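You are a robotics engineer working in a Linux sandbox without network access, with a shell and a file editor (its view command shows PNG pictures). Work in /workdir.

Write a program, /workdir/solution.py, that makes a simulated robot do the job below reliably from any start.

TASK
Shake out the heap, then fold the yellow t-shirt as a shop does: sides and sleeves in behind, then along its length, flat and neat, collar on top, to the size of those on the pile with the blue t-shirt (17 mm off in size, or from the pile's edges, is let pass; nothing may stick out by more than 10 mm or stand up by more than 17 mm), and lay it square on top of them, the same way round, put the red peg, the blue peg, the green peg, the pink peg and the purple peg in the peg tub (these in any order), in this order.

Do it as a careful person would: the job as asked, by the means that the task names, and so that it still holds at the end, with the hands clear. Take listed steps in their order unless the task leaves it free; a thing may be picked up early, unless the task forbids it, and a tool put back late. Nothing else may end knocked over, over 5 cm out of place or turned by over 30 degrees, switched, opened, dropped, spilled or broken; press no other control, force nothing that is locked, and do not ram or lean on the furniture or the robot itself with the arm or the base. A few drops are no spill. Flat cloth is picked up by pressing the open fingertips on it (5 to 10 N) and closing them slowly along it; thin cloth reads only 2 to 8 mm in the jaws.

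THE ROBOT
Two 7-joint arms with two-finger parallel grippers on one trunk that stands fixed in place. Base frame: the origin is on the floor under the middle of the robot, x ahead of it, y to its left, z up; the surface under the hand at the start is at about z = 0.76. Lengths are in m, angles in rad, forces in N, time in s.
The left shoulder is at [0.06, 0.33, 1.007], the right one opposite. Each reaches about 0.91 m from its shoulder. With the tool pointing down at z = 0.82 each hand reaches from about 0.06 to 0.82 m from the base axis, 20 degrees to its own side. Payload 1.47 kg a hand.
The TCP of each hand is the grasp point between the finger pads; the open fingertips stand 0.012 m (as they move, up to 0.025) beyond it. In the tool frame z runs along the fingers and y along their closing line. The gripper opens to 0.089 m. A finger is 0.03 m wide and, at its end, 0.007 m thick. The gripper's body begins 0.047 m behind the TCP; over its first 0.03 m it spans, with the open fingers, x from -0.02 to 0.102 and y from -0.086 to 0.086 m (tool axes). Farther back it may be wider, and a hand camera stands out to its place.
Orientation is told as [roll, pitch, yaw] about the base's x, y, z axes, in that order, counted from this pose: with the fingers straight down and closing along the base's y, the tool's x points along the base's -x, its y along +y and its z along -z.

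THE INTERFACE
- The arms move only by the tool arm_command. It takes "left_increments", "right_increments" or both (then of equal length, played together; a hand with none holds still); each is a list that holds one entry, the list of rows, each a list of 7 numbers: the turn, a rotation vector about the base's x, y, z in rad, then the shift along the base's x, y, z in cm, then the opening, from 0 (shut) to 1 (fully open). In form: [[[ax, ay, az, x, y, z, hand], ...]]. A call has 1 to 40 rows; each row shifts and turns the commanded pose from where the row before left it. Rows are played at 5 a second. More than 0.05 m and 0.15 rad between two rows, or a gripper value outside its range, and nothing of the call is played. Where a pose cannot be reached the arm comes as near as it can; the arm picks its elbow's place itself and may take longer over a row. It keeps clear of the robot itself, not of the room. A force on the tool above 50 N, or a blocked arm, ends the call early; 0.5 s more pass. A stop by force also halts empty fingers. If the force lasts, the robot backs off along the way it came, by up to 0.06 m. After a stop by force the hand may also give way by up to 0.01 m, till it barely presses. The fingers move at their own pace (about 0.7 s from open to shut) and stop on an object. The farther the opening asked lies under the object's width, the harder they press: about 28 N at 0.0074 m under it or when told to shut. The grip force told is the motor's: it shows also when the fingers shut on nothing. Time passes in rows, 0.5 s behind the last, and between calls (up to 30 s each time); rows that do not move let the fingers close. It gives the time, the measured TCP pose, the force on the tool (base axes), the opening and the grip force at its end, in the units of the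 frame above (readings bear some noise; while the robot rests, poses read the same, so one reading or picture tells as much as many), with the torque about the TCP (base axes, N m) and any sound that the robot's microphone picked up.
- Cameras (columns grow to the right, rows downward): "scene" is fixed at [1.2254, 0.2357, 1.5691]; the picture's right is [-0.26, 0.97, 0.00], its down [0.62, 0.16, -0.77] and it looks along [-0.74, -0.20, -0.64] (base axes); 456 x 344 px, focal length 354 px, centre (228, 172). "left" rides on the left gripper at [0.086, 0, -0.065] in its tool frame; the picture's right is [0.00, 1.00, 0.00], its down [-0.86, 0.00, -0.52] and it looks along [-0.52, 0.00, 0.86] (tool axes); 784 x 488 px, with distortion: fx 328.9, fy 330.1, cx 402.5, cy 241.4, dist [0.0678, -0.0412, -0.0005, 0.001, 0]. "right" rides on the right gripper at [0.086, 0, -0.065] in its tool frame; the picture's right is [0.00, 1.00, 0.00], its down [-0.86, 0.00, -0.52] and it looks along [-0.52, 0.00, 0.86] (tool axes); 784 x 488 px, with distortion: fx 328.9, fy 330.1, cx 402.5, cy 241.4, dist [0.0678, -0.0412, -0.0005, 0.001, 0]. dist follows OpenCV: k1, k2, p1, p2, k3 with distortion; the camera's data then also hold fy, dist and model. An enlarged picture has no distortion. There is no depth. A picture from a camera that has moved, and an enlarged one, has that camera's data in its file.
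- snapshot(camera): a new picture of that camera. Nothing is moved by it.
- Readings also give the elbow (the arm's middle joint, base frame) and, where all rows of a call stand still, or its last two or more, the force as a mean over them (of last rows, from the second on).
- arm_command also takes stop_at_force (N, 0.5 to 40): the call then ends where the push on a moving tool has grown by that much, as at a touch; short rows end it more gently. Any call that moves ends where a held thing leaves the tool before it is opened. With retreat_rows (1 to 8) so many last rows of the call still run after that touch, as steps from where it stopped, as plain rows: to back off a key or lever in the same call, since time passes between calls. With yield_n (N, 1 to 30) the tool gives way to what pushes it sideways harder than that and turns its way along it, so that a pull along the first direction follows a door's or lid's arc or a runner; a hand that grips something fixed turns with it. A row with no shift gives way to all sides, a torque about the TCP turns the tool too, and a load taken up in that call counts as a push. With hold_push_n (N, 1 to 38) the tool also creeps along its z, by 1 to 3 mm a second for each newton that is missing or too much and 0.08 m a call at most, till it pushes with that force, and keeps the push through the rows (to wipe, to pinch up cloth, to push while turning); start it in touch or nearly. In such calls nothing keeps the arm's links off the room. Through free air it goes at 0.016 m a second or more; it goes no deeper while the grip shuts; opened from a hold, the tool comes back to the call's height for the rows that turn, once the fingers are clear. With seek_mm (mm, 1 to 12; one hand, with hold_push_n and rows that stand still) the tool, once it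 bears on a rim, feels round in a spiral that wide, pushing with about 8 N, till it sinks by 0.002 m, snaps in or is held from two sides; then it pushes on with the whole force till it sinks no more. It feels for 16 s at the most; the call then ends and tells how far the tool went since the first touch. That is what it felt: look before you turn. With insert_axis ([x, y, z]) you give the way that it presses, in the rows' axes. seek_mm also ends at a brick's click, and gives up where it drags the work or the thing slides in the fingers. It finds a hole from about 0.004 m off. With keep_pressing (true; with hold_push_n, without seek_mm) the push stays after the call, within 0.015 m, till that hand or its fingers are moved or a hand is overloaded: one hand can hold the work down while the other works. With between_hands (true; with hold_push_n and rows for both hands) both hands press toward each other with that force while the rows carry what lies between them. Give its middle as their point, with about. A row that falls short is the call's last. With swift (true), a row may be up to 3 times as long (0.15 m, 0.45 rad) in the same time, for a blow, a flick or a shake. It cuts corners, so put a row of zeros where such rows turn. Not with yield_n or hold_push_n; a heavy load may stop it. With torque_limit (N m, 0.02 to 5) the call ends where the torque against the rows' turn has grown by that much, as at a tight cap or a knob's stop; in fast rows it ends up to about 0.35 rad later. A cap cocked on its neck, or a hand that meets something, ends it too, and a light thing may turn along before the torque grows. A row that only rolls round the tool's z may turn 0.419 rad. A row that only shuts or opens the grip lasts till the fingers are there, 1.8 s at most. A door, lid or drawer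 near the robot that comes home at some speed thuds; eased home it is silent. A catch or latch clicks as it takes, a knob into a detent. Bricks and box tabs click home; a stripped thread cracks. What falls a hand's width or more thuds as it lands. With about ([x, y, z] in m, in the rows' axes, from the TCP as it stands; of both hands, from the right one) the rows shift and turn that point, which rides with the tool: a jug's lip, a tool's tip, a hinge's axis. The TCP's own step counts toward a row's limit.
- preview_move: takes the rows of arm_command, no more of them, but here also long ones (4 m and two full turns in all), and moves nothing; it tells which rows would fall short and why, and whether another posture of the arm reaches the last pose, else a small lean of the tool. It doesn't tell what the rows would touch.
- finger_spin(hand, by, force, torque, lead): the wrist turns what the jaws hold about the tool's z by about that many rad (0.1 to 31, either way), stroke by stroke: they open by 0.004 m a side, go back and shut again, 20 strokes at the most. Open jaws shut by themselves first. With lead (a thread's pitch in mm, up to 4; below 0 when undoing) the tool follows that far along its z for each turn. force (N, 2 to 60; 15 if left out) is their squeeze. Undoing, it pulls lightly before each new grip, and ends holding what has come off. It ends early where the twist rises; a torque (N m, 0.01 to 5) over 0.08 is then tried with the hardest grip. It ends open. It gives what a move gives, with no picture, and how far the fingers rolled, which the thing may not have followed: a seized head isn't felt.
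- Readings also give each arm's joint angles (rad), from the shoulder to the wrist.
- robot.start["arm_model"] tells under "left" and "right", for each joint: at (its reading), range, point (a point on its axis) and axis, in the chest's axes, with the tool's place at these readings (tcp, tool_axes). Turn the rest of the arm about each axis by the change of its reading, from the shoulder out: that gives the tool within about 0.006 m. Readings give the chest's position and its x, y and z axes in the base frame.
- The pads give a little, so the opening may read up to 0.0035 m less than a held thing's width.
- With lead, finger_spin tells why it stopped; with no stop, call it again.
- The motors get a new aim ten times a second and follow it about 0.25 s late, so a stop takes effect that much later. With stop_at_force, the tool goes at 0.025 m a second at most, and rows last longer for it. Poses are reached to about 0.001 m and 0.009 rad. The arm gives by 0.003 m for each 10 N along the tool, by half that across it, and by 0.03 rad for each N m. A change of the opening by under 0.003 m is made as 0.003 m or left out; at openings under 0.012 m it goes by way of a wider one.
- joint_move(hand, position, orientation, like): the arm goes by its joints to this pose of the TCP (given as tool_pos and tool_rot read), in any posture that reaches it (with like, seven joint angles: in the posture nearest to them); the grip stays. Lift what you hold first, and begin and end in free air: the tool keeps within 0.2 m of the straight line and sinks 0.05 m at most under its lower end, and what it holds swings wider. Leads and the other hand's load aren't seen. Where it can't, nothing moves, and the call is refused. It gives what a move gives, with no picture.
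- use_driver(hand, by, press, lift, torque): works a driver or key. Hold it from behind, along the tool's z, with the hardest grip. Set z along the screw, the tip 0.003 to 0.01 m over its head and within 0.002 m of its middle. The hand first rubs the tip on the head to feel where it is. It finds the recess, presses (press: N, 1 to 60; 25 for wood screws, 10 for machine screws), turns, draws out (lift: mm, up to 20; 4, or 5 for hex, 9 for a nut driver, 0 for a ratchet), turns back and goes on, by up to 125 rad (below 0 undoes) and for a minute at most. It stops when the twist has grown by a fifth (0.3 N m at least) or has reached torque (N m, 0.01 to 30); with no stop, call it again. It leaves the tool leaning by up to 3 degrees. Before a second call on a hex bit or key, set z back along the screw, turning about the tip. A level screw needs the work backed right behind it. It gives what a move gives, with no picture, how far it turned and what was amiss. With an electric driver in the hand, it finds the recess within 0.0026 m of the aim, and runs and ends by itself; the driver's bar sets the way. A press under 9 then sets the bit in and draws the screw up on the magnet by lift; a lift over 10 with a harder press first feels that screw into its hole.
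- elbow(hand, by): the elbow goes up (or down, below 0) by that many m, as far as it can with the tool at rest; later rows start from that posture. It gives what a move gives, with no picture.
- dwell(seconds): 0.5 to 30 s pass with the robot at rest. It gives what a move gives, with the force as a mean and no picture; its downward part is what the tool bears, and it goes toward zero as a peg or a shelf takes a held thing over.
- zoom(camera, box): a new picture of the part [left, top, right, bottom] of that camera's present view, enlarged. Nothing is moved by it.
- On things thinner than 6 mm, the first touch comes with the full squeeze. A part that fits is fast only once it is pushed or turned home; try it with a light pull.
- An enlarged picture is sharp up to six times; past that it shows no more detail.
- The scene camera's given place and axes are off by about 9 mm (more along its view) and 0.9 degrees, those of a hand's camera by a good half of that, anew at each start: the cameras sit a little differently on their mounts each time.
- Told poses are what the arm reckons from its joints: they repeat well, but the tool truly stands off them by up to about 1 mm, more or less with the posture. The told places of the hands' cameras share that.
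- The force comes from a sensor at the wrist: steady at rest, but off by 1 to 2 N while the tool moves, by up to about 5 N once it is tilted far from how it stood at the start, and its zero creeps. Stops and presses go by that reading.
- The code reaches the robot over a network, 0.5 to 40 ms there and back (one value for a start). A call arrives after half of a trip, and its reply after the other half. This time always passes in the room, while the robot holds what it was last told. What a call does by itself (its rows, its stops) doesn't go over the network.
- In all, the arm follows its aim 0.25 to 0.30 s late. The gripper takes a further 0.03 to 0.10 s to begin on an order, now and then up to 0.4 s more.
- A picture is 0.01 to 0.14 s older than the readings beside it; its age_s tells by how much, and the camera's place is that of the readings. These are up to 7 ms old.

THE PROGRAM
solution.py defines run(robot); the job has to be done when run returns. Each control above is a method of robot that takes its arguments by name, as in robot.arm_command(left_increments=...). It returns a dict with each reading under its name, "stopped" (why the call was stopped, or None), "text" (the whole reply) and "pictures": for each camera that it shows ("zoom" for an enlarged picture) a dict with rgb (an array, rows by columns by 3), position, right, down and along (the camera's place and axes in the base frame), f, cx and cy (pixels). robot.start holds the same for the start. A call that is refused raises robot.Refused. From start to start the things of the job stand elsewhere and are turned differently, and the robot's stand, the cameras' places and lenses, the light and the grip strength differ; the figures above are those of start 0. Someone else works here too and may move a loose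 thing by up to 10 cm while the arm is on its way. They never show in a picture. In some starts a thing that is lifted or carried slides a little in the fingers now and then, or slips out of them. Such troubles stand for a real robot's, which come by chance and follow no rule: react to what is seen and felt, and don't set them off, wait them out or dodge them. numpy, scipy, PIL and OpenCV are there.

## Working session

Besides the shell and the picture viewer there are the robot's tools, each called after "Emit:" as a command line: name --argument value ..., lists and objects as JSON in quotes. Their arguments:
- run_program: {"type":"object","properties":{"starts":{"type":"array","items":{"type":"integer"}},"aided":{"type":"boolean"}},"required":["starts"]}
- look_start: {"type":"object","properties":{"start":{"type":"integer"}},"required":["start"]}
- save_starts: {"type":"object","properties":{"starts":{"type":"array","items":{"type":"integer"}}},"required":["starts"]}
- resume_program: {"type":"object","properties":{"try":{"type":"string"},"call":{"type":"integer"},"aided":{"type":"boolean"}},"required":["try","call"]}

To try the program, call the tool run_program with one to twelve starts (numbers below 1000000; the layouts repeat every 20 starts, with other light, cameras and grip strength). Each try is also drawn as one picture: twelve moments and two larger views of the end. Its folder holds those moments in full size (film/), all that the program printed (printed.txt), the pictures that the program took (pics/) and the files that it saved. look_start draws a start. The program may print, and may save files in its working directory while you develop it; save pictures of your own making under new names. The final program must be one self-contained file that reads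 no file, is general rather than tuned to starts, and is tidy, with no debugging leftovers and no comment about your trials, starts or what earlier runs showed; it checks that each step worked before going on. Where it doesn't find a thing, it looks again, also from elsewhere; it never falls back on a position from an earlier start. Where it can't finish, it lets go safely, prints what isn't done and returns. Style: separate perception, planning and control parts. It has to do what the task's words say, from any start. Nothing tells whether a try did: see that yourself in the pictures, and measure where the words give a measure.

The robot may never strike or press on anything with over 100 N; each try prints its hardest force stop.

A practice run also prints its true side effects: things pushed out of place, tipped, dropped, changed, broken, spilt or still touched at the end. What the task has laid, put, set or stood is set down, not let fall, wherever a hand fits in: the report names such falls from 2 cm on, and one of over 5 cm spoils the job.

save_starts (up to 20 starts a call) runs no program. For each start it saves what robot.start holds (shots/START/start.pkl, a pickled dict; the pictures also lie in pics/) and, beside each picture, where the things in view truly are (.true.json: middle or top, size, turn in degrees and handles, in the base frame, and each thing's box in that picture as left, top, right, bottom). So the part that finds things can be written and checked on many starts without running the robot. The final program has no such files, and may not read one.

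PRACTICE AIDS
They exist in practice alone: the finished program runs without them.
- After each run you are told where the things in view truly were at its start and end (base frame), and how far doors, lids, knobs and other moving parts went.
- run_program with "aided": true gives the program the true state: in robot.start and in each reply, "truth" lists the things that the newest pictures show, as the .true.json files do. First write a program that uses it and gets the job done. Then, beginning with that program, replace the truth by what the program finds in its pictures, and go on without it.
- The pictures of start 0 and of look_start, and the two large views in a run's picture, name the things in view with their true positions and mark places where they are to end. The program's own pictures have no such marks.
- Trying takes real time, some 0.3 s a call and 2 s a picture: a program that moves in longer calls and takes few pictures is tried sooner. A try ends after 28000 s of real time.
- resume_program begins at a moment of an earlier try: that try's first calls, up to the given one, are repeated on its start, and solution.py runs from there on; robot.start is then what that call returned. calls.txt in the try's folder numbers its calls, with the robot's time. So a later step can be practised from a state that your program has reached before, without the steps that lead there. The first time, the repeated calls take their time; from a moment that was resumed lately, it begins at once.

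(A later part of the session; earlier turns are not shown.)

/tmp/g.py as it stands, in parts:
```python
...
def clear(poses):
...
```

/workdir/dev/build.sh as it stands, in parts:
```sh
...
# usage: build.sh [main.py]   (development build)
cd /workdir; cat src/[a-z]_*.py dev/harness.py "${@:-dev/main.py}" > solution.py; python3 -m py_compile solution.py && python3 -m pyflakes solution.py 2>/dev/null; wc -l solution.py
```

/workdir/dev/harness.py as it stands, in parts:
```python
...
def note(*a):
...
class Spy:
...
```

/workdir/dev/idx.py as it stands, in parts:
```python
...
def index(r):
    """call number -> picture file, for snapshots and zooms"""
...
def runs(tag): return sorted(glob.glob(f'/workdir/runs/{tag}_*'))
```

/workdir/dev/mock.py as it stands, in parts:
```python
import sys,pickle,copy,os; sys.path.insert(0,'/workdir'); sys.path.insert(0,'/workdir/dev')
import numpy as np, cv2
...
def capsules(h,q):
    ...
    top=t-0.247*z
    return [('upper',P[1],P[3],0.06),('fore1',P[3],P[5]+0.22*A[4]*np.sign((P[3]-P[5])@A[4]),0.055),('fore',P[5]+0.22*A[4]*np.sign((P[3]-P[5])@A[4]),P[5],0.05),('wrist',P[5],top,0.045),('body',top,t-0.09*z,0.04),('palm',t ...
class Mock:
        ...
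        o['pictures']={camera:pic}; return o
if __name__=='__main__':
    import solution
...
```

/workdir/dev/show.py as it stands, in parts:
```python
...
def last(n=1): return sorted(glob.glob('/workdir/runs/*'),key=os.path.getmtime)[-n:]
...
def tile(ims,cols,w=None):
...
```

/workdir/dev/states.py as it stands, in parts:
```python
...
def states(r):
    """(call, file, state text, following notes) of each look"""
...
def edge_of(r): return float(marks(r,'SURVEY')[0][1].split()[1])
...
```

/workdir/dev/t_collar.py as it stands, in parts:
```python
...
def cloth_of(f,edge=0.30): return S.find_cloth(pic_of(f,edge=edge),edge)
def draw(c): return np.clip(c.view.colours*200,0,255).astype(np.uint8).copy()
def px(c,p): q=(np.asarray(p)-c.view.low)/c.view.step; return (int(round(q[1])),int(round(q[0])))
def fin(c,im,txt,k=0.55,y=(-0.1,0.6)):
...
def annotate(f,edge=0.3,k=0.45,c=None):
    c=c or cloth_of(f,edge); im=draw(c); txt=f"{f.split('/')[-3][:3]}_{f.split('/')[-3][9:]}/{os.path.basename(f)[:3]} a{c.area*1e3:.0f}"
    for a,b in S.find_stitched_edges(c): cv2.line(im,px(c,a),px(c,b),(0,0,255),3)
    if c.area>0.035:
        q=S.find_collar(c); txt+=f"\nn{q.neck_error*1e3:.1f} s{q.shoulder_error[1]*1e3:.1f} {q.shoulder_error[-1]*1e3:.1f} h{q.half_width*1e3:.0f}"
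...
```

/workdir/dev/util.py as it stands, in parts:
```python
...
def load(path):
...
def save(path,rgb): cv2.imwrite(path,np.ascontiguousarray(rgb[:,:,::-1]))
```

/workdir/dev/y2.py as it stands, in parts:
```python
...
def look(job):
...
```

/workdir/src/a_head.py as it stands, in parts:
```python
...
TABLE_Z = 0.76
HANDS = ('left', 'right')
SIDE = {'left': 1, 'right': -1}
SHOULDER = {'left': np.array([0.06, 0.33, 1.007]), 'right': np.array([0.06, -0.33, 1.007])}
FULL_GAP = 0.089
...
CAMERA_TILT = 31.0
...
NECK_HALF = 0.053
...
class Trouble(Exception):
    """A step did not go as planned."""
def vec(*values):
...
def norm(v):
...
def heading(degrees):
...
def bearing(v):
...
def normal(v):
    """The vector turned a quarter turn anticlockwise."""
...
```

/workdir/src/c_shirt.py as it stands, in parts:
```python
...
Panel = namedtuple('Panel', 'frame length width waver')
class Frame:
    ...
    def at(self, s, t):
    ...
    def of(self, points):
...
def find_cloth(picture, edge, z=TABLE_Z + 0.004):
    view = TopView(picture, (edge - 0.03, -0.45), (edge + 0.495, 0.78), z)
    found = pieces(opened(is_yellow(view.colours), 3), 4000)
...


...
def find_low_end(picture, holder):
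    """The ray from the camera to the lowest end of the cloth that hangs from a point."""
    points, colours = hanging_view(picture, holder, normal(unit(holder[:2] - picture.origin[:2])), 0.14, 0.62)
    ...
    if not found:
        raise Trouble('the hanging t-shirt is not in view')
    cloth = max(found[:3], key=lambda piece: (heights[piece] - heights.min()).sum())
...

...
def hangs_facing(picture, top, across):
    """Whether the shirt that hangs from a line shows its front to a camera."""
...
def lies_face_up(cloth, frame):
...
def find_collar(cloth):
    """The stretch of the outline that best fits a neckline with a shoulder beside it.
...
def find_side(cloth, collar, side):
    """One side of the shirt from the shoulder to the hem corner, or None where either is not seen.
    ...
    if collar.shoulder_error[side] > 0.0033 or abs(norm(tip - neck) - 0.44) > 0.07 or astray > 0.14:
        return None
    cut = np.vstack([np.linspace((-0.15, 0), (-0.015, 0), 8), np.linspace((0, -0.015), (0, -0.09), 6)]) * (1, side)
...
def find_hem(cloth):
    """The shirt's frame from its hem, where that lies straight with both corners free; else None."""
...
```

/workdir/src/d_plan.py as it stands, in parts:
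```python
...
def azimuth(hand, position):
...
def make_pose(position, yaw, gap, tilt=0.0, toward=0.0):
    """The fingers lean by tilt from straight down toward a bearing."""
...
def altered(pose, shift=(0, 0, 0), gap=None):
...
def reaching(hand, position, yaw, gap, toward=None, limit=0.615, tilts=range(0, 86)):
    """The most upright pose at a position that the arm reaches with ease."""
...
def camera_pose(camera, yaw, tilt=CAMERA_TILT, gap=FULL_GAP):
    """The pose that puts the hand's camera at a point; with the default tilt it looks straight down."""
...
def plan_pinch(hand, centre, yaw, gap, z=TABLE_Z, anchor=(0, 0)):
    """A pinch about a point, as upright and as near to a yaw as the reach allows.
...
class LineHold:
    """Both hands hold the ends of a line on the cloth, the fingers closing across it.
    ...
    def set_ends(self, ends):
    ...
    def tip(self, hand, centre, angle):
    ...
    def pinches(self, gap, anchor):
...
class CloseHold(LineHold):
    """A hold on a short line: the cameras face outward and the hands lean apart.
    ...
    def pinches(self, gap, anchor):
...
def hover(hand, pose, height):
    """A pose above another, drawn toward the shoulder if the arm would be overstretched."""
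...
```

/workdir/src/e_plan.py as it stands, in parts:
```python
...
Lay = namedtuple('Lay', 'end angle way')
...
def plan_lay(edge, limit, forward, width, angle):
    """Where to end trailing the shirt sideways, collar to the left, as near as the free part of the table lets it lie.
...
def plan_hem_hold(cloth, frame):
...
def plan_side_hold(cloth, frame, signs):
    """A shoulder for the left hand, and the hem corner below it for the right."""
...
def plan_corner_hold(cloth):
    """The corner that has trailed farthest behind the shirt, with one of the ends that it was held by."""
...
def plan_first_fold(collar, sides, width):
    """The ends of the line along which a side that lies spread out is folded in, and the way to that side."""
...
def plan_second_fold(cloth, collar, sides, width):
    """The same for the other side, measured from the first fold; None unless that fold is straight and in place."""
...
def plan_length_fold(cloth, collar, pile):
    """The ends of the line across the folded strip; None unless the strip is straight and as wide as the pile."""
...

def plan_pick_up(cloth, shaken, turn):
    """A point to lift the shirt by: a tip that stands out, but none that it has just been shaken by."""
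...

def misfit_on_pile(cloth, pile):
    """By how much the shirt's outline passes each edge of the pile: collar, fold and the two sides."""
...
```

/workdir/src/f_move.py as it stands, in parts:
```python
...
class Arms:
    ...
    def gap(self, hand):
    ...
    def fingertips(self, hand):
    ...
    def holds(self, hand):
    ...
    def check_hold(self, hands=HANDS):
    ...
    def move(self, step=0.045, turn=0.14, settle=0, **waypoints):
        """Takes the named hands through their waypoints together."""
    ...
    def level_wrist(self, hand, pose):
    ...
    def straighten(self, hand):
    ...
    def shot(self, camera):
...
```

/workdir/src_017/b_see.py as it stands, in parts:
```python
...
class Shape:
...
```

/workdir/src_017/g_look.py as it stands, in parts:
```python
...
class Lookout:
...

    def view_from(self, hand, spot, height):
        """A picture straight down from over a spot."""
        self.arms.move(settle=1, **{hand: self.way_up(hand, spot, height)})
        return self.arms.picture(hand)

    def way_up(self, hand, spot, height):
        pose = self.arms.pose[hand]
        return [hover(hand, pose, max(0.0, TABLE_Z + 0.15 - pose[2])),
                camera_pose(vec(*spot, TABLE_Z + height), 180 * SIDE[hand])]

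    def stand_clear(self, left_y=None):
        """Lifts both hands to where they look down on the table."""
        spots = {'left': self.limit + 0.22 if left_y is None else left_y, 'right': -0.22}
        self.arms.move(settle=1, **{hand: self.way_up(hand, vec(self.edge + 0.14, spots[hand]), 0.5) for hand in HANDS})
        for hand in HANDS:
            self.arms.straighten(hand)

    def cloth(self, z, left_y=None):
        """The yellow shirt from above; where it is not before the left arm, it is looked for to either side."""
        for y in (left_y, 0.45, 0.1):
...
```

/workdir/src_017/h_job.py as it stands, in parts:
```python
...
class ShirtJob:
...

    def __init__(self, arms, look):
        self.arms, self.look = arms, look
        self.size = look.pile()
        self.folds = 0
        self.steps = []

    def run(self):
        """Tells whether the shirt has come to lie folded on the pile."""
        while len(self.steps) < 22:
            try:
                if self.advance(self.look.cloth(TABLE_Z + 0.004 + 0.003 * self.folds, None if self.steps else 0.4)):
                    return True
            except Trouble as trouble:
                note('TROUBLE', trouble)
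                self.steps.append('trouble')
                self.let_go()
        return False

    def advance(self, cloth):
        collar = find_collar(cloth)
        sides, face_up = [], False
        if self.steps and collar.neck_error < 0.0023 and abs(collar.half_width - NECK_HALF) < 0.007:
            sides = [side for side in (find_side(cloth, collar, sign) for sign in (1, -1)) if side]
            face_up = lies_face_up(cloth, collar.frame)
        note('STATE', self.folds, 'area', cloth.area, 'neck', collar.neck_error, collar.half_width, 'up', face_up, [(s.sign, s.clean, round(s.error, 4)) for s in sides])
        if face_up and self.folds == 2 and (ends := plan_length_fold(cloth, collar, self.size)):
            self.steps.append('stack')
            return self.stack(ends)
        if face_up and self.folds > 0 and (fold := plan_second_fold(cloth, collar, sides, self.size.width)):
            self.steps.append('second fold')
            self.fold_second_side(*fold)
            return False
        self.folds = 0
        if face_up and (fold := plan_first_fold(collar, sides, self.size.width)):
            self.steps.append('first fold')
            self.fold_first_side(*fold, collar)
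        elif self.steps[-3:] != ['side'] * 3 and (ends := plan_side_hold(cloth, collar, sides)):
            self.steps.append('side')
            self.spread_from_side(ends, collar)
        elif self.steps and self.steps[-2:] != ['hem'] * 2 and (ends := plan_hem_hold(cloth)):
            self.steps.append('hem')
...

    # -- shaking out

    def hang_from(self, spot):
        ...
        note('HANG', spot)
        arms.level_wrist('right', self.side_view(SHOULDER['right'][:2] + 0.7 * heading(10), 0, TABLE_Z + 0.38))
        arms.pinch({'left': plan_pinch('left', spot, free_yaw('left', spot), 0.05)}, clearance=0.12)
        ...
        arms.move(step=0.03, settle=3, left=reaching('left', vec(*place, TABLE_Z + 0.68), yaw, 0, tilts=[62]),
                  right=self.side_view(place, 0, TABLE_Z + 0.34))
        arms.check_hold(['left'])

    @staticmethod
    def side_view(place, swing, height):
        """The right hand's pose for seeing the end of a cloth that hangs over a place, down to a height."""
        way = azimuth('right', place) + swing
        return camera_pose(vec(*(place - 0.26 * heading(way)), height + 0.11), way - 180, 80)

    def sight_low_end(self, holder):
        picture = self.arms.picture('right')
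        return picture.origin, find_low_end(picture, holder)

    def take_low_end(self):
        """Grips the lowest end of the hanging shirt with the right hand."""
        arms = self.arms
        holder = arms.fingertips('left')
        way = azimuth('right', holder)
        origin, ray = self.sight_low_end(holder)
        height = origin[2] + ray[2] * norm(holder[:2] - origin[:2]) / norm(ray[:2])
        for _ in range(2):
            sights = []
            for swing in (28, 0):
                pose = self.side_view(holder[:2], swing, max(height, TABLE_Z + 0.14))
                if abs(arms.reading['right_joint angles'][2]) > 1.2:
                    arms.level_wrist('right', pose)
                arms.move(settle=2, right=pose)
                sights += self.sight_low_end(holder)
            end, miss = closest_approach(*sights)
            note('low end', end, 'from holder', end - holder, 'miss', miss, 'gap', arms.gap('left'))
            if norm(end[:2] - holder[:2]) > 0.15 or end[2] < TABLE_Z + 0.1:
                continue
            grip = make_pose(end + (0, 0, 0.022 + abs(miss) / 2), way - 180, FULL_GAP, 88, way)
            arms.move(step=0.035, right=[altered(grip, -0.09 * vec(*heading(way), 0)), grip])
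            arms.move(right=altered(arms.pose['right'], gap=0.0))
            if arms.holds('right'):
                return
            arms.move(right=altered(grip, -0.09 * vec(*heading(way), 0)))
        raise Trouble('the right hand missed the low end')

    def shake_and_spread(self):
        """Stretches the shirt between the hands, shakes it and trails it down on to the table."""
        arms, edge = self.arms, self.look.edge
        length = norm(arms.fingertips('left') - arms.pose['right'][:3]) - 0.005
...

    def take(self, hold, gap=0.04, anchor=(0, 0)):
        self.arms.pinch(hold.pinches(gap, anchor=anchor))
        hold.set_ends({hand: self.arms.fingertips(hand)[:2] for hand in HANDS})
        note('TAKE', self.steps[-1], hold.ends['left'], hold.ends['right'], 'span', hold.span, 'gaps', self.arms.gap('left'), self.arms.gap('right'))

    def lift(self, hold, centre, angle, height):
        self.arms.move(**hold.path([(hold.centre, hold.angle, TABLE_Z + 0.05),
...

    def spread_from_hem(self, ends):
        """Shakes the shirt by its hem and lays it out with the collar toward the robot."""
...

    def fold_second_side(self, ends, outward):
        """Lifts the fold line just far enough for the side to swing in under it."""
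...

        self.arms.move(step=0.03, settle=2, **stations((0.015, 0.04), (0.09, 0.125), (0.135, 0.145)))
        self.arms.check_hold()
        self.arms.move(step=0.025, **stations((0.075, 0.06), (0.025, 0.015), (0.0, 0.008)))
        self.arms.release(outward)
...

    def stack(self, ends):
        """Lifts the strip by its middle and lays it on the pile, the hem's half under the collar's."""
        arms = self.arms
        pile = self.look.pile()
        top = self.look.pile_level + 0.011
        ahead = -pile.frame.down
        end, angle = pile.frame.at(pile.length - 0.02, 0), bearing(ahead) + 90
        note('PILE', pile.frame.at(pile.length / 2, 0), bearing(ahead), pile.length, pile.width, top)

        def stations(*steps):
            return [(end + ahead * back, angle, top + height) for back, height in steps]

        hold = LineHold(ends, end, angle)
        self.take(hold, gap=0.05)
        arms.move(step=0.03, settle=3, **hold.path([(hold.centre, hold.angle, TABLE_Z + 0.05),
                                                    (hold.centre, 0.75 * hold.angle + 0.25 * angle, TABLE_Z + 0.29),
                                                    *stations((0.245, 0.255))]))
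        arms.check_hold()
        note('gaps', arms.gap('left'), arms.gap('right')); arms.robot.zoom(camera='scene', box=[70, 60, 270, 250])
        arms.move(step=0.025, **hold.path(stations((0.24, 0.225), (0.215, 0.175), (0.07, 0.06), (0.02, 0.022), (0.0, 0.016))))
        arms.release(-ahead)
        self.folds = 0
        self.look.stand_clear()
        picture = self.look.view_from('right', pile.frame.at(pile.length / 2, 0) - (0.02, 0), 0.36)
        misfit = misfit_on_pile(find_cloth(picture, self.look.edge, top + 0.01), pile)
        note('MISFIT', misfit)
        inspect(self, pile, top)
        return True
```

```bash
cd /workdir; cat > dev/ed.py <<'E'
def sub(path, old, new, count=1):
    path='/workdir/src/'+path if '/' not in path else path
    s=open(path).read(); assert old in s, (path, old); open(path,'w').write(s.replace(old,new,count))
def cut(path, start, end, new):
    path='/workdir/src/'+path if '/' not in path else path
    s=open(path).read(); i=s.index(start); j=s.index(end,i) if end else len(s); open(path,'w').write(s[:i]+new+s[j:])
E
python3 - <<'E'
from dev.ed import *
cut('e_plan.py','def plan_pick_up','def misfit_on_pile','''def plan_pick_up(cloth, frame, laid, turn):
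    """A point to lift the shirt by: a sleeve if its frame is known, else a tip that stands out.

    A shirt that has been laid out is not taken again by the ends that it was held by.
    """
    if frame:
        ways = [sign * frame.across - 0.3 * frame.down for sign in (1, -1)]
    else:
        ways = [heading(angle) for angle in (range(140, 221, 20) if laid else range(0, 360, 20))]
    tips = [cloth.extreme(way) for way in ways]
    tips = [tip for tip in tips if norm(tip - SHOULDER['left'][:2]) < 0.76] or tips
    tips.sort(key=lambda tip: tip[0] if laid else -norm(tip - cloth.centre))
    apart = [tip for tip in tips if norm(tip - tips[0]) > 0.1]
    return cloth.within(apart[0] if turn % 2 and apart else tips[0], 0.022)


''')
cut('g_look.py','    def view_from','    def cloth','''    def view_from(self, hand, spot, height):
        """A picture straight down from over a spot."""
        self.arms.move(settle=1, **{hand: self.way_up(hand, spot, height)})
        return self.arms.picture(hand)

    def way_up(self, hand, spot, height, tilt=CAMERA_TILT):
        pose = self.arms.pose[hand]
        return [hover(hand, pose, max(0.0, TABLE_Z + 0.15 - pose[2])),
                camera_pose(vec(*spot, TABLE_Z + height), 180 * SIDE[hand], tilt)]

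    def stand_clear(self, left_y=None):
        """Lifts both hands to where they look down on the table."""
        left_y = self.limit + 0.22 if left_y is None else left_y
        self.arms.move(settle=1, left=self.way_up('left', vec(self.edge + 0.23, left_y), 0.51, 21),
                       right=self.way_up('right', vec(self.edge + 0.14, -0.22), 0.5))
        for hand in HANDS:
            self.arms.straighten(hand)

''')
sub('c_shirt.py','(edge + 0.495, 0.78)','(edge + 0.52, 0.78)')
cut('h_job.py','    def __init__(self, arms, look)','    # -- shaking out','''    def __init__(self, arms, look):
        self.arms, self.look = arms, look
        self.size = look.pile()
        self.width = self.size.width - 0.006
        self.folds = 0
        self.steps = []

    def run(self):
        """Tells whether the shirt has come to lie folded on the pile."""
        while len(self.steps) < 45 and self.arms.reading['time'] < VAR['time']:
            try:
                if self.advance(self.look.cloth(TABLE_Z + 0.004 + 0.003 * self.folds, None if self.steps else 0.4)):
                    return True
            except Trouble as trouble:
                note('TROUBLE', trouble)
                self.steps.append('trouble')
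                self.let_go()
        return False

    def begins(self, step, plan, most):
        """Tells whether there is a plan for a step that has not been taken too often in a row, and counts it."""
        if plan is None or self.steps[-most:] == [step] * most:
            return False
        self.steps.append(step)
        return True

    def advance(self, cloth):
        """Takes the most advanced step that the shirt is ready for; tells whether that was the last."""
        collar, hem = find_collar(cloth), find_hem(cloth)
        frame, sides, face_up = None, [], False
        if self.steps and collar.neck_error < 0.0023 and abs(collar.half_width - NECK_HALF) < 0.007:
            sides = [side for side in (find_side(cloth, collar, sign) for sign in (1, -1)) if side]
            frame = collar.frame if sides or self.folds else None
            face_up = lies_face_up(cloth, collar.frame)
        note('STATE', self.folds, 'area', cloth.area, 'neck', collar.neck_error, collar.half_width, 'up', face_up, [(s.sign, s.clean, round(s.error, 4)) for s in sides], 'hem', bool(hem))
        signs = [side.sign for side in sides] or (1, -1)
        if not frame and hem and hem.of(cloth.outline)[0].min() < 0.07:
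            frame = hem
        folds, self.folds = self.folds, 0
        laid = cloth.area > 0.04
        if face_up and folds == 2 and self.begins('stack', ends := plan_length_fold(cloth, collar, self.size), 2):
            return self.stack(ends)
        if face_up and folds and self.begins('second fold', fold := plan_second_fold(cloth, collar, sides, self.width), 2):
            self.fold_second_side(*fold)
        elif face_up and self.begins('first fold', fold := plan_first_fold(collar, sides, self.width), 5):
            self.fold_first_side(*fold)
        elif frame and self.begins('side', ends := plan_side_hold(cloth, frame, signs), 3):
            self.spread_from_side(ends)
        elif hem and self.begins('hem', ends := plan_hem_hold(cloth, hem), 2):
            self.spread_from_corners(ends)
        elif cloth.area > 0.06 and not frame and self.begins('corner', ends := plan_corner_hold(cloth), 2):
            self.spread_from_corners(ends)
        else:
            spot = plan_pick_up(cloth, frame, laid, self.steps.count('shake'))
            self.steps.append('shake')
            self.hang_from(spot)
            self.take_low_end()
            self.shake_and_spread()
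        return False

''')
cut('h_job.py','    @staticmethod\n    def side_view','    def shake_and_spread','''    @staticmethod
    def side_view(place, swing, height):
        """The right hand's pose for seeing the end of a cloth that hangs over a place, down to a height."""
        way = azimuth('right', place) + swing
        return camera_pose(vec(*(place - 0.26 * heading(way)), height + 0.135), way - 180, 80)

    def sight_low_end(self, holder, swing, height):
        """The camera's place and its ray to the low end; where that is not in view it looks again higher up."""
        arms = self.arms
        for rise in (0.0, 0.1):
            pose = self.side_view(holder[:2], swing, height + rise)
            if abs(arms.reading['right_joint angles'][2]) > 1.2:
                arms.level_wrist('right', pose)
            if norm(pose[:3] - arms.pose['right'][:3]) > 0.02:
                arms.move(settle=2, right=pose)
            picture = arms.picture('right')
            ray = find_low_end(picture, holder)
            if ray is not None:
                return picture.origin, ray
        raise Trouble('the hanging t-shirt is not in view')

    def take_low_end(self):
        """Grips the lowest end of the hanging shirt with the right hand."""
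        arms = self.arms
        holder = arms.fingertips('left')
        way = azimuth('right', holder)
        origin, ray = self.sight_low_end(holder, 0, TABLE_Z + 0.32)
        height = max(origin[2] + ray[2] * norm(holder[:2] - origin[:2]) / norm(ray[:2]), TABLE_Z + 0.14)
        for swing in (28, 15, 28):
            sights = self.sight_low_end(holder, swing, height) + self.sight_low_end(holder, 0, height)
            middle, miss = closest_approach(*sights)
            origin, ray = sights[2:]
            end = origin + ray * ((middle - origin) @ ray)
            note('low end', end, 'from holder', end - holder, 'miss', miss, 'gap', arms.gap('left'))
            if norm(end[:2] - holder[:2]) > 0.15 or end[2] < TABLE_Z + 0.1:
                continue
            ahead = vec(*heading(way), 0)
            grip = make_pose(end + (0, 0, 0.022) + min(abs(miss), 0.015) * ahead, way - 180, FULL_GAP, 88, way)
            arms.move(step=0.035, right=[altered(grip, -0.09 * ahead), grip])
            arms.move(right=altered(arms.pose['right'], gap=0.0))
            if arms.holds('right'):
                return
            arms.move(right=altered(grip, -0.09 * ahead))
            arms.check_hold(['left'])
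        raise Trouble('the right hand missed the low end')

''')
sub('h_job.py',"right=self.side_view(place, 0, TABLE_Z + 0.34))","right=self.side_view(place, 0, TABLE_Z + 0.32))")
sub('h_job.py',"0.7 * heading(10), 0, TABLE_Z + 0.38))","0.7 * heading(10), 0, TABLE_Z + 0.355))")
sub('c_shirt.py','''        raise Trouble('the hanging t-shirt is not in view')''','''        return None''')
sub('c_shirt.py','the cloth that hangs from a point."""','the cloth that hangs from a point, if that is in view."""')
cut('h_job.py','    def take(self, hold','    def lift','''    def take(self, hold, gap=0.04, anchor=(0, 0)):
        self.arms.pinch(hold.pinches(gap, anchor))
        hold.set_ends({hand: self.arms.fingertips(hand)[:2] for hand in HANDS})
        note('TAKE', self.steps[-1], hold.ends['left'], hold.ends['right'], 'span', hold.span, 'gaps', self.arms.gap('left'), self.arms.gap('right'))

''')
cut('h_job.py','    def spread_from_hem','    def fold_second_side','''    def spread_from_corners(self, ends):
        """Shakes the shirt by two corners and lays it out slantwise, trailing toward the left arm."""
        edge, limit = self.look.edge, self.look.limit
        along, way = heading(62) * norm(ends['left'] - ends['right']) / 2, heading(-28)
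        lay = Lay(vec(edge + 0.475 - along[0], limit + 0.02 + along[1]), 62, way)
        hold = LineHold(ends, lay.end - 0.2 * way, lay.angle)
        self.take(hold)
        self.lift(hold, lay.end - 0.33 * way, lay.angle, 0.52)
        self.arms.shake()
        self.trail(hold, lay, 0.41)

    def spread_from_side(self, ends):
        """Shakes the shirt by one side and lays it out face up, so that the other side lies smooth."""
        edge, middle = self.look.edge, self.look.limit + 0.22
        hold = LineHold(ends, vec(edge + 0.22, middle), 90)
        self.take(hold)
        hold.span += np.clip(0.36 - hold.span, 0, 0.02)
        top = vec(edge + 0.16, middle, TABLE_Z + 0.45)
        self.lift(hold, top[:2], 90, top[2] - TABLE_Z)
        self.arms.shake()
        forward = -1 if hangs_facing(self.arms.picture('scene'), top, vec(0, 1)) else 1
        note('forward', forward)
        self.trail(hold, plan_lay(edge, self.look.limit, forward, 0.375, 90), 0.36)

    # -- folding

    def fold_first_side(self, ends, outward):
        """Lifts the shirt by the fold line and lays it down over the side that hangs from that line."""
        forward = np.sign(normal(ends['right'] - ends['left']) @ outward)
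        lay = plan_lay(self.look.edge, self.look.limit - 0.01, forward, 0.305, 37)
        hold = LineHold(ends, lay.end, lay.angle)
        self.take(hold, anchor=-outward)
        self.lift(hold, lay.end - 0.32 * lay.way, lay.angle, 0.35)
        self.trail(hold, lay, 0.32)
        self.folds = 1

''')
sub('h_job.py',"stations((0.015, 0.04), (0.09, 0.125), (0.135, 0.145))","stations((0.015, 0.04), (0.09, 0.125), (0.13, 0.148))")
sub('h_job.py',"stations((0.075, 0.06), (0.025, 0.015), (0.0, 0.008))","stations((0.055, 0.06), (0.025, 0.022), (0.0, 0.008))")
cut('h_job.py','    def stack(self',None,'''    def stack(self, ends):
        """Lifts the strip by its middle and lays it on the pile, the hem's half under the collar's."""
        arms = self.arms
        pile = self.look.pile()
        top = self.look.pile_level + 0.011
        ahead = -pile.frame.down
        end, angle = pile.frame.at(pile.length - 0.02, 0), bearing(ahead) + 90
        note('PILE', pile.frame.at(pile.length / 2, 0), bearing(ahead), pile.length, pile.width, top, VAR)

        def stations(*steps):
            return [(end + ahead * back, angle, top + height) for back, height in steps]

        hold = CloseHold(ends)
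        self.take(hold, gap=0.05)
        hold.span += 0.003
        arms.move(step=0.03, settle=3, **hold.path([(hold.centre, hold.angle, TABLE_Z + 0.05),
                                                    (hold.centre, 0.75 * hold.angle + 0.25 * angle, TABLE_Z + 0.29),
                                                    *stations((0.245, 0.255))]))
        arms.check_hold()
        for lay in range(VAR['lays']):
            if lay:
                arms.move(step=0.03, settle=3, **hold.path(stations((0.02, 0.05), (0.12, 0.2), (0.245, 0.255))))
            peek(self, 'hang')
            hold.least_pitch = VAR['pitch']
            arms.move(step=0.025, **hold.path(stations((0.24, 0.225), (0.215, 0.185), (0.06, 0.06), (0.02, 0.026), (0.0, 0.016))))
            peek(self, 'laid')
        arms.release(-ahead)
        self.look.stand_clear()
        middle = pile.frame.at(pile.length / 2, 0)
        for dy in (-0.05, 0.05):
            self.look.view_from('right', middle + (-0.02, dy), 0.36)
        picture = self.look.view_from('right', middle - (0.02, 0), 0.36)
        cloth = find_cloth(picture, self.look.edge, top + 0.015)
        misfit = misfit_on_pile(cloth, pile)
        note('MISFIT', misfit)
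        if VAR['again'] > arms.reading['time']:
            self.take_off_pile(cloth, pile, top)
            return False
        return True

    def take_off_pile(self, cloth, pile, top):
        """Lifts a shirt that does not lie as it should off the pile, and lays it back on the table."""
        arms = self.arms
        s, t = pile.frame.of(cloth.outline)
        spot = pile.frame.at(min(s.max(), pile.length) - 0.05, np.clip(t.mean(), -0.05, 0.05))
        arms.pinch({'right': plan_pinch('right', spot, -180, 0.05, top + 0.008)})
        arms.move(right=reaching('right', vec(*spot, top + 0.4), -180, 0))
        self.arms.move(left=self.look.way_up('left', vec(self.look.edge + 0.12, 0.62), 0.5))
        self.let_go()
''')
open('dev/main.py','w').write('''
VAR = {'inset': 0.045, 'lays': 1, 'pitch': 0, 'time': 430, 'again': 250}
def peek(job, what):
    note('PEEK', what, job.arms.gap('left'), job.arms.gap('right'))
    job.arms.robot.zoom(camera='scene', box=[70, 60, 270, 250])
    job.arms.shot('left'); job.arms.shot('right')

_run = run
def run(robot):
    import random, zlib
    r = random.Random(zlib.crc32(robot.start['pictures']['scene']['rgb'].tobytes()))
    VAR.update(inset=r.choice((0.035, 0.045, 0.055)), lays=r.choice((1, 1, 2)), pitch=r.choice((0, 0, 25)))
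    note('VAR', VAR)
    PegJob.run = lambda self: []
    _run(Spy(robot))
''')
sub('dev/mock.py',"('fing',","('box',t-0.085*z-0.04*x+0.008*y,t-0.085*z-0.04*x-0.008*y,0.021),('fing',")
sub('dev/t_collar.py',"    for a,b in S.find_stitched_edges(c): cv2.line(im,px(c,a),px(c,b),(0,0,255),3)\n","    h=S.find_hem(c)\n    if h: cv2.line(im,px(c,h.at(0.43,0.15)),px(c,h.at(0.43,-0.15)),(0,0,255),3)\n")
E
dev/build.sh
cat > dev/t_policy.py <<'E'
import sys; sys.path.insert(0,'/workdir')
from dev.states import *
class Job(S.ShirtJob):
    def __init__(s):
        s.size=S.Panel(None,0.227,0.188,0); s.width=0.182; s.steps=['x']; s.folds=0; s.pts=[]
    def stack(s,e): s.pts=e
    def fold_second_side(s,e,o): s.pts=e
    def fold_first_side(s,e,o): s.pts=e
    def spread_from_side(s,e): s.pts=e
    def spread_from_corners(s,e): s.pts=e
    def hang_from(s,p): s.pts={'left':p}
    def take_low_end(s): pass
    def shake_and_spread(s): pass
log=[]; S.note=lambda *a: log.append(a)
def judge(r,s,k):
    c=cloth_of(s[1],edge_of(r)); j=Job(); j.folds=int(s[2].split()[1]); log.clear()
    try: j.advance(c)
    except S.Trouble as e: j.steps.append('ERR')
    im=draw(c)
    for h,p in dict(j.pts).items(): cv2.circle(im,px(c,p),10,(255,0,0) if h=='left' else (0,0,255),4)
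    ex=''.join(' h%.1f'%(l[1]*1e3) for l in log if l[0]=='   hem')
    return j.steps[-1],c,fin(c,im,f"{r[-3:]}#{s[0]} {j.steps[-1]}{ex}",k,(-0.12,0.56))
if __name__=='__main__':
    out=[]
    for r in runs(sys.argv[1]):
        for s in states(r)[1:]:
            try: st,c,im=judge(r,s,0.235)
            except S.Trouble: continue
            if c.area>0.04: out.append((st,im))
    import collections; print(collections.Counter(o[0] for o in out))
    pickle.dump(out,open('/tmp/pol.pkl','wb'))
E
time python3 dev/t_policy.py 017
```

```text
1534 solution.py
Counter({'shake': 55, 'corner': 40, 'side': 26, 'first fold': 20, 'hem': 17, 'stack': 11, 'second fold': 10})
real	3m47.564s
user	2m39.746s
sys	0m8.049s
```

```bash
cd /workdir; rm -f /tmp/a.png; python3 - <<'E'
import pickle
from dev.vv import *
o=pickle.load(open('/tmp/pol.pkl','rb'))
ims=[cv2.resize(i,None,fx=1,fy=1) for s in ('hem','side','corner','shake') for k,i in o if k==s]
save('/tmp/a.png',tile(ims,12,1950))
E
```

```text
(no output)
```

View /tmp/a.png

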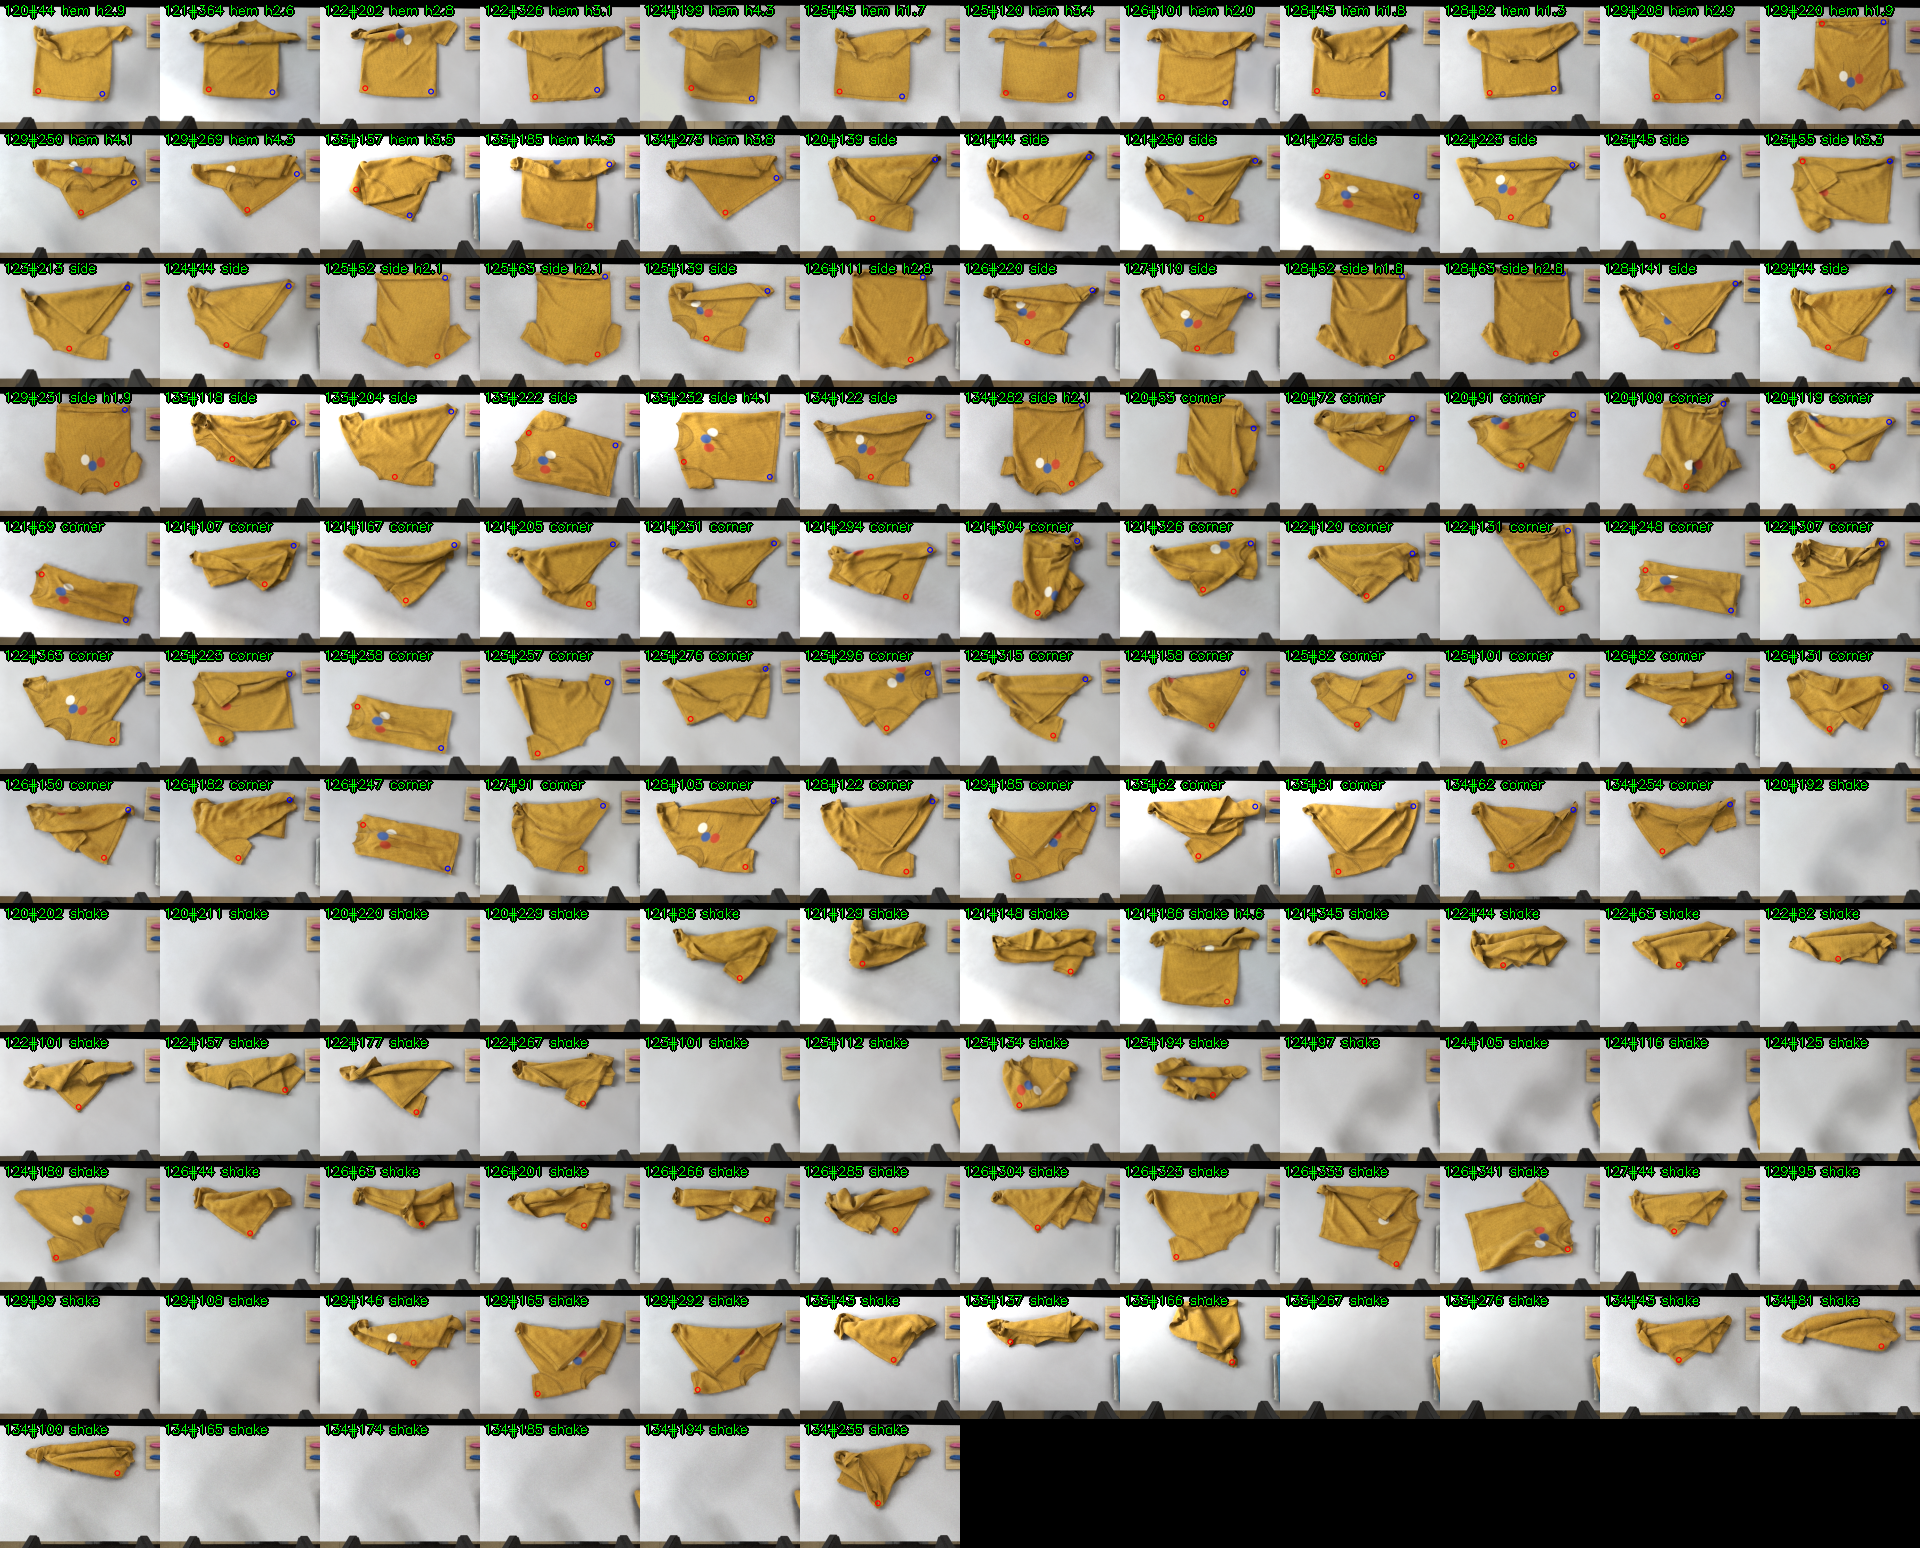

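```bash
cd /workdir; cat > /tmp/t.py <<'E'
import sys; sys.path.insert(0,'/workdir')
from dev.t_policy import *
ims=[]
for st,n in ((121,186),(133,185),(123,55),(133,232),(121,69),(126,247)):
    r=f'/workdir/runs/017_start{st}'; s=[s for s in states(r) if s[0]==n][0]
    k,c,im=judge(r,s,0.9); print(st,n,k,log, s[2]); ims.append(annotate(s[1],k=0.9))
save('/tmp/a.png',tile(ims,3,1900))
E
rm -f /tmp/a.png; python3 /tmp/t.py
```

```text
121 186 shake [('   hem', 0.00457321597143717, np.float64(0.15685790844714245)), ('STATE', 0, 'area', np.float64(0.111969), 'neck', 0.005115879485029491, np.float64(-0.004564192110951113), 'up', False, [], 'hem', True)] STATE 0 area 0.1114 neck 0.0058 0.0139 up False []
133 185 hem [('   hem', 0.00430598760651923, np.float64(0.1510260402644932)), ('STATE', 0, 'area', np.float64(0.094258), 'neck', 0.00781643499200003, np.float64(0.019489764581385197), 'up', False, [], 'hem', True)] STATE 0 area 0.0951 neck 0.0057 -0.0053 up False []
123 55 side [('   hem', 0.003281625520006241, np.float64(0.13580377205794095)), ('STATE', 0, 'area', np.float64(0.11240399999999999), 'neck', 0.0023304892196991645, np.float64(0.048838822104315026), 'up', False, [], 'hem', True)] STATE 0 area 0.1158 neck 0.0022 0.0493 up True [(-1, np.True_, 0.0021)]
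133 232 side [('   hem', 0.004127656750775553, np.float64(0.1470561458809189)), ('STATE', 0, 'area', np.float64(0.124565), 'neck', 0.0011675478776447018, np.float64(0.052967656047051226), 'up', True, [(-1, np.False_, 0.0015)], 'hem', True)] STATE 0 area 0.1258 neck 0.0012 0.0527 up True [(-1, np.True_, 0.0015)]
121 69 corner [('STATE', 2, 'area', np.float64(0.072355), 'neck', 0.0027550142486232818, np.float64(0.04941382321474569), 'up', False, [], 'hem', False)] STATE 2 area 0.0701 neck 0.0028 0.0488 up False []
126 247 corner [('STATE', 2, 'area', np.float64(0.073628), 'neck', 0.004970329973475602, np.float64(-0.00041143045922454474), 'up', False, [], 'hem', False)] STATE 2 area 0.0695 neck 0.0106 0.0503 up False []
```

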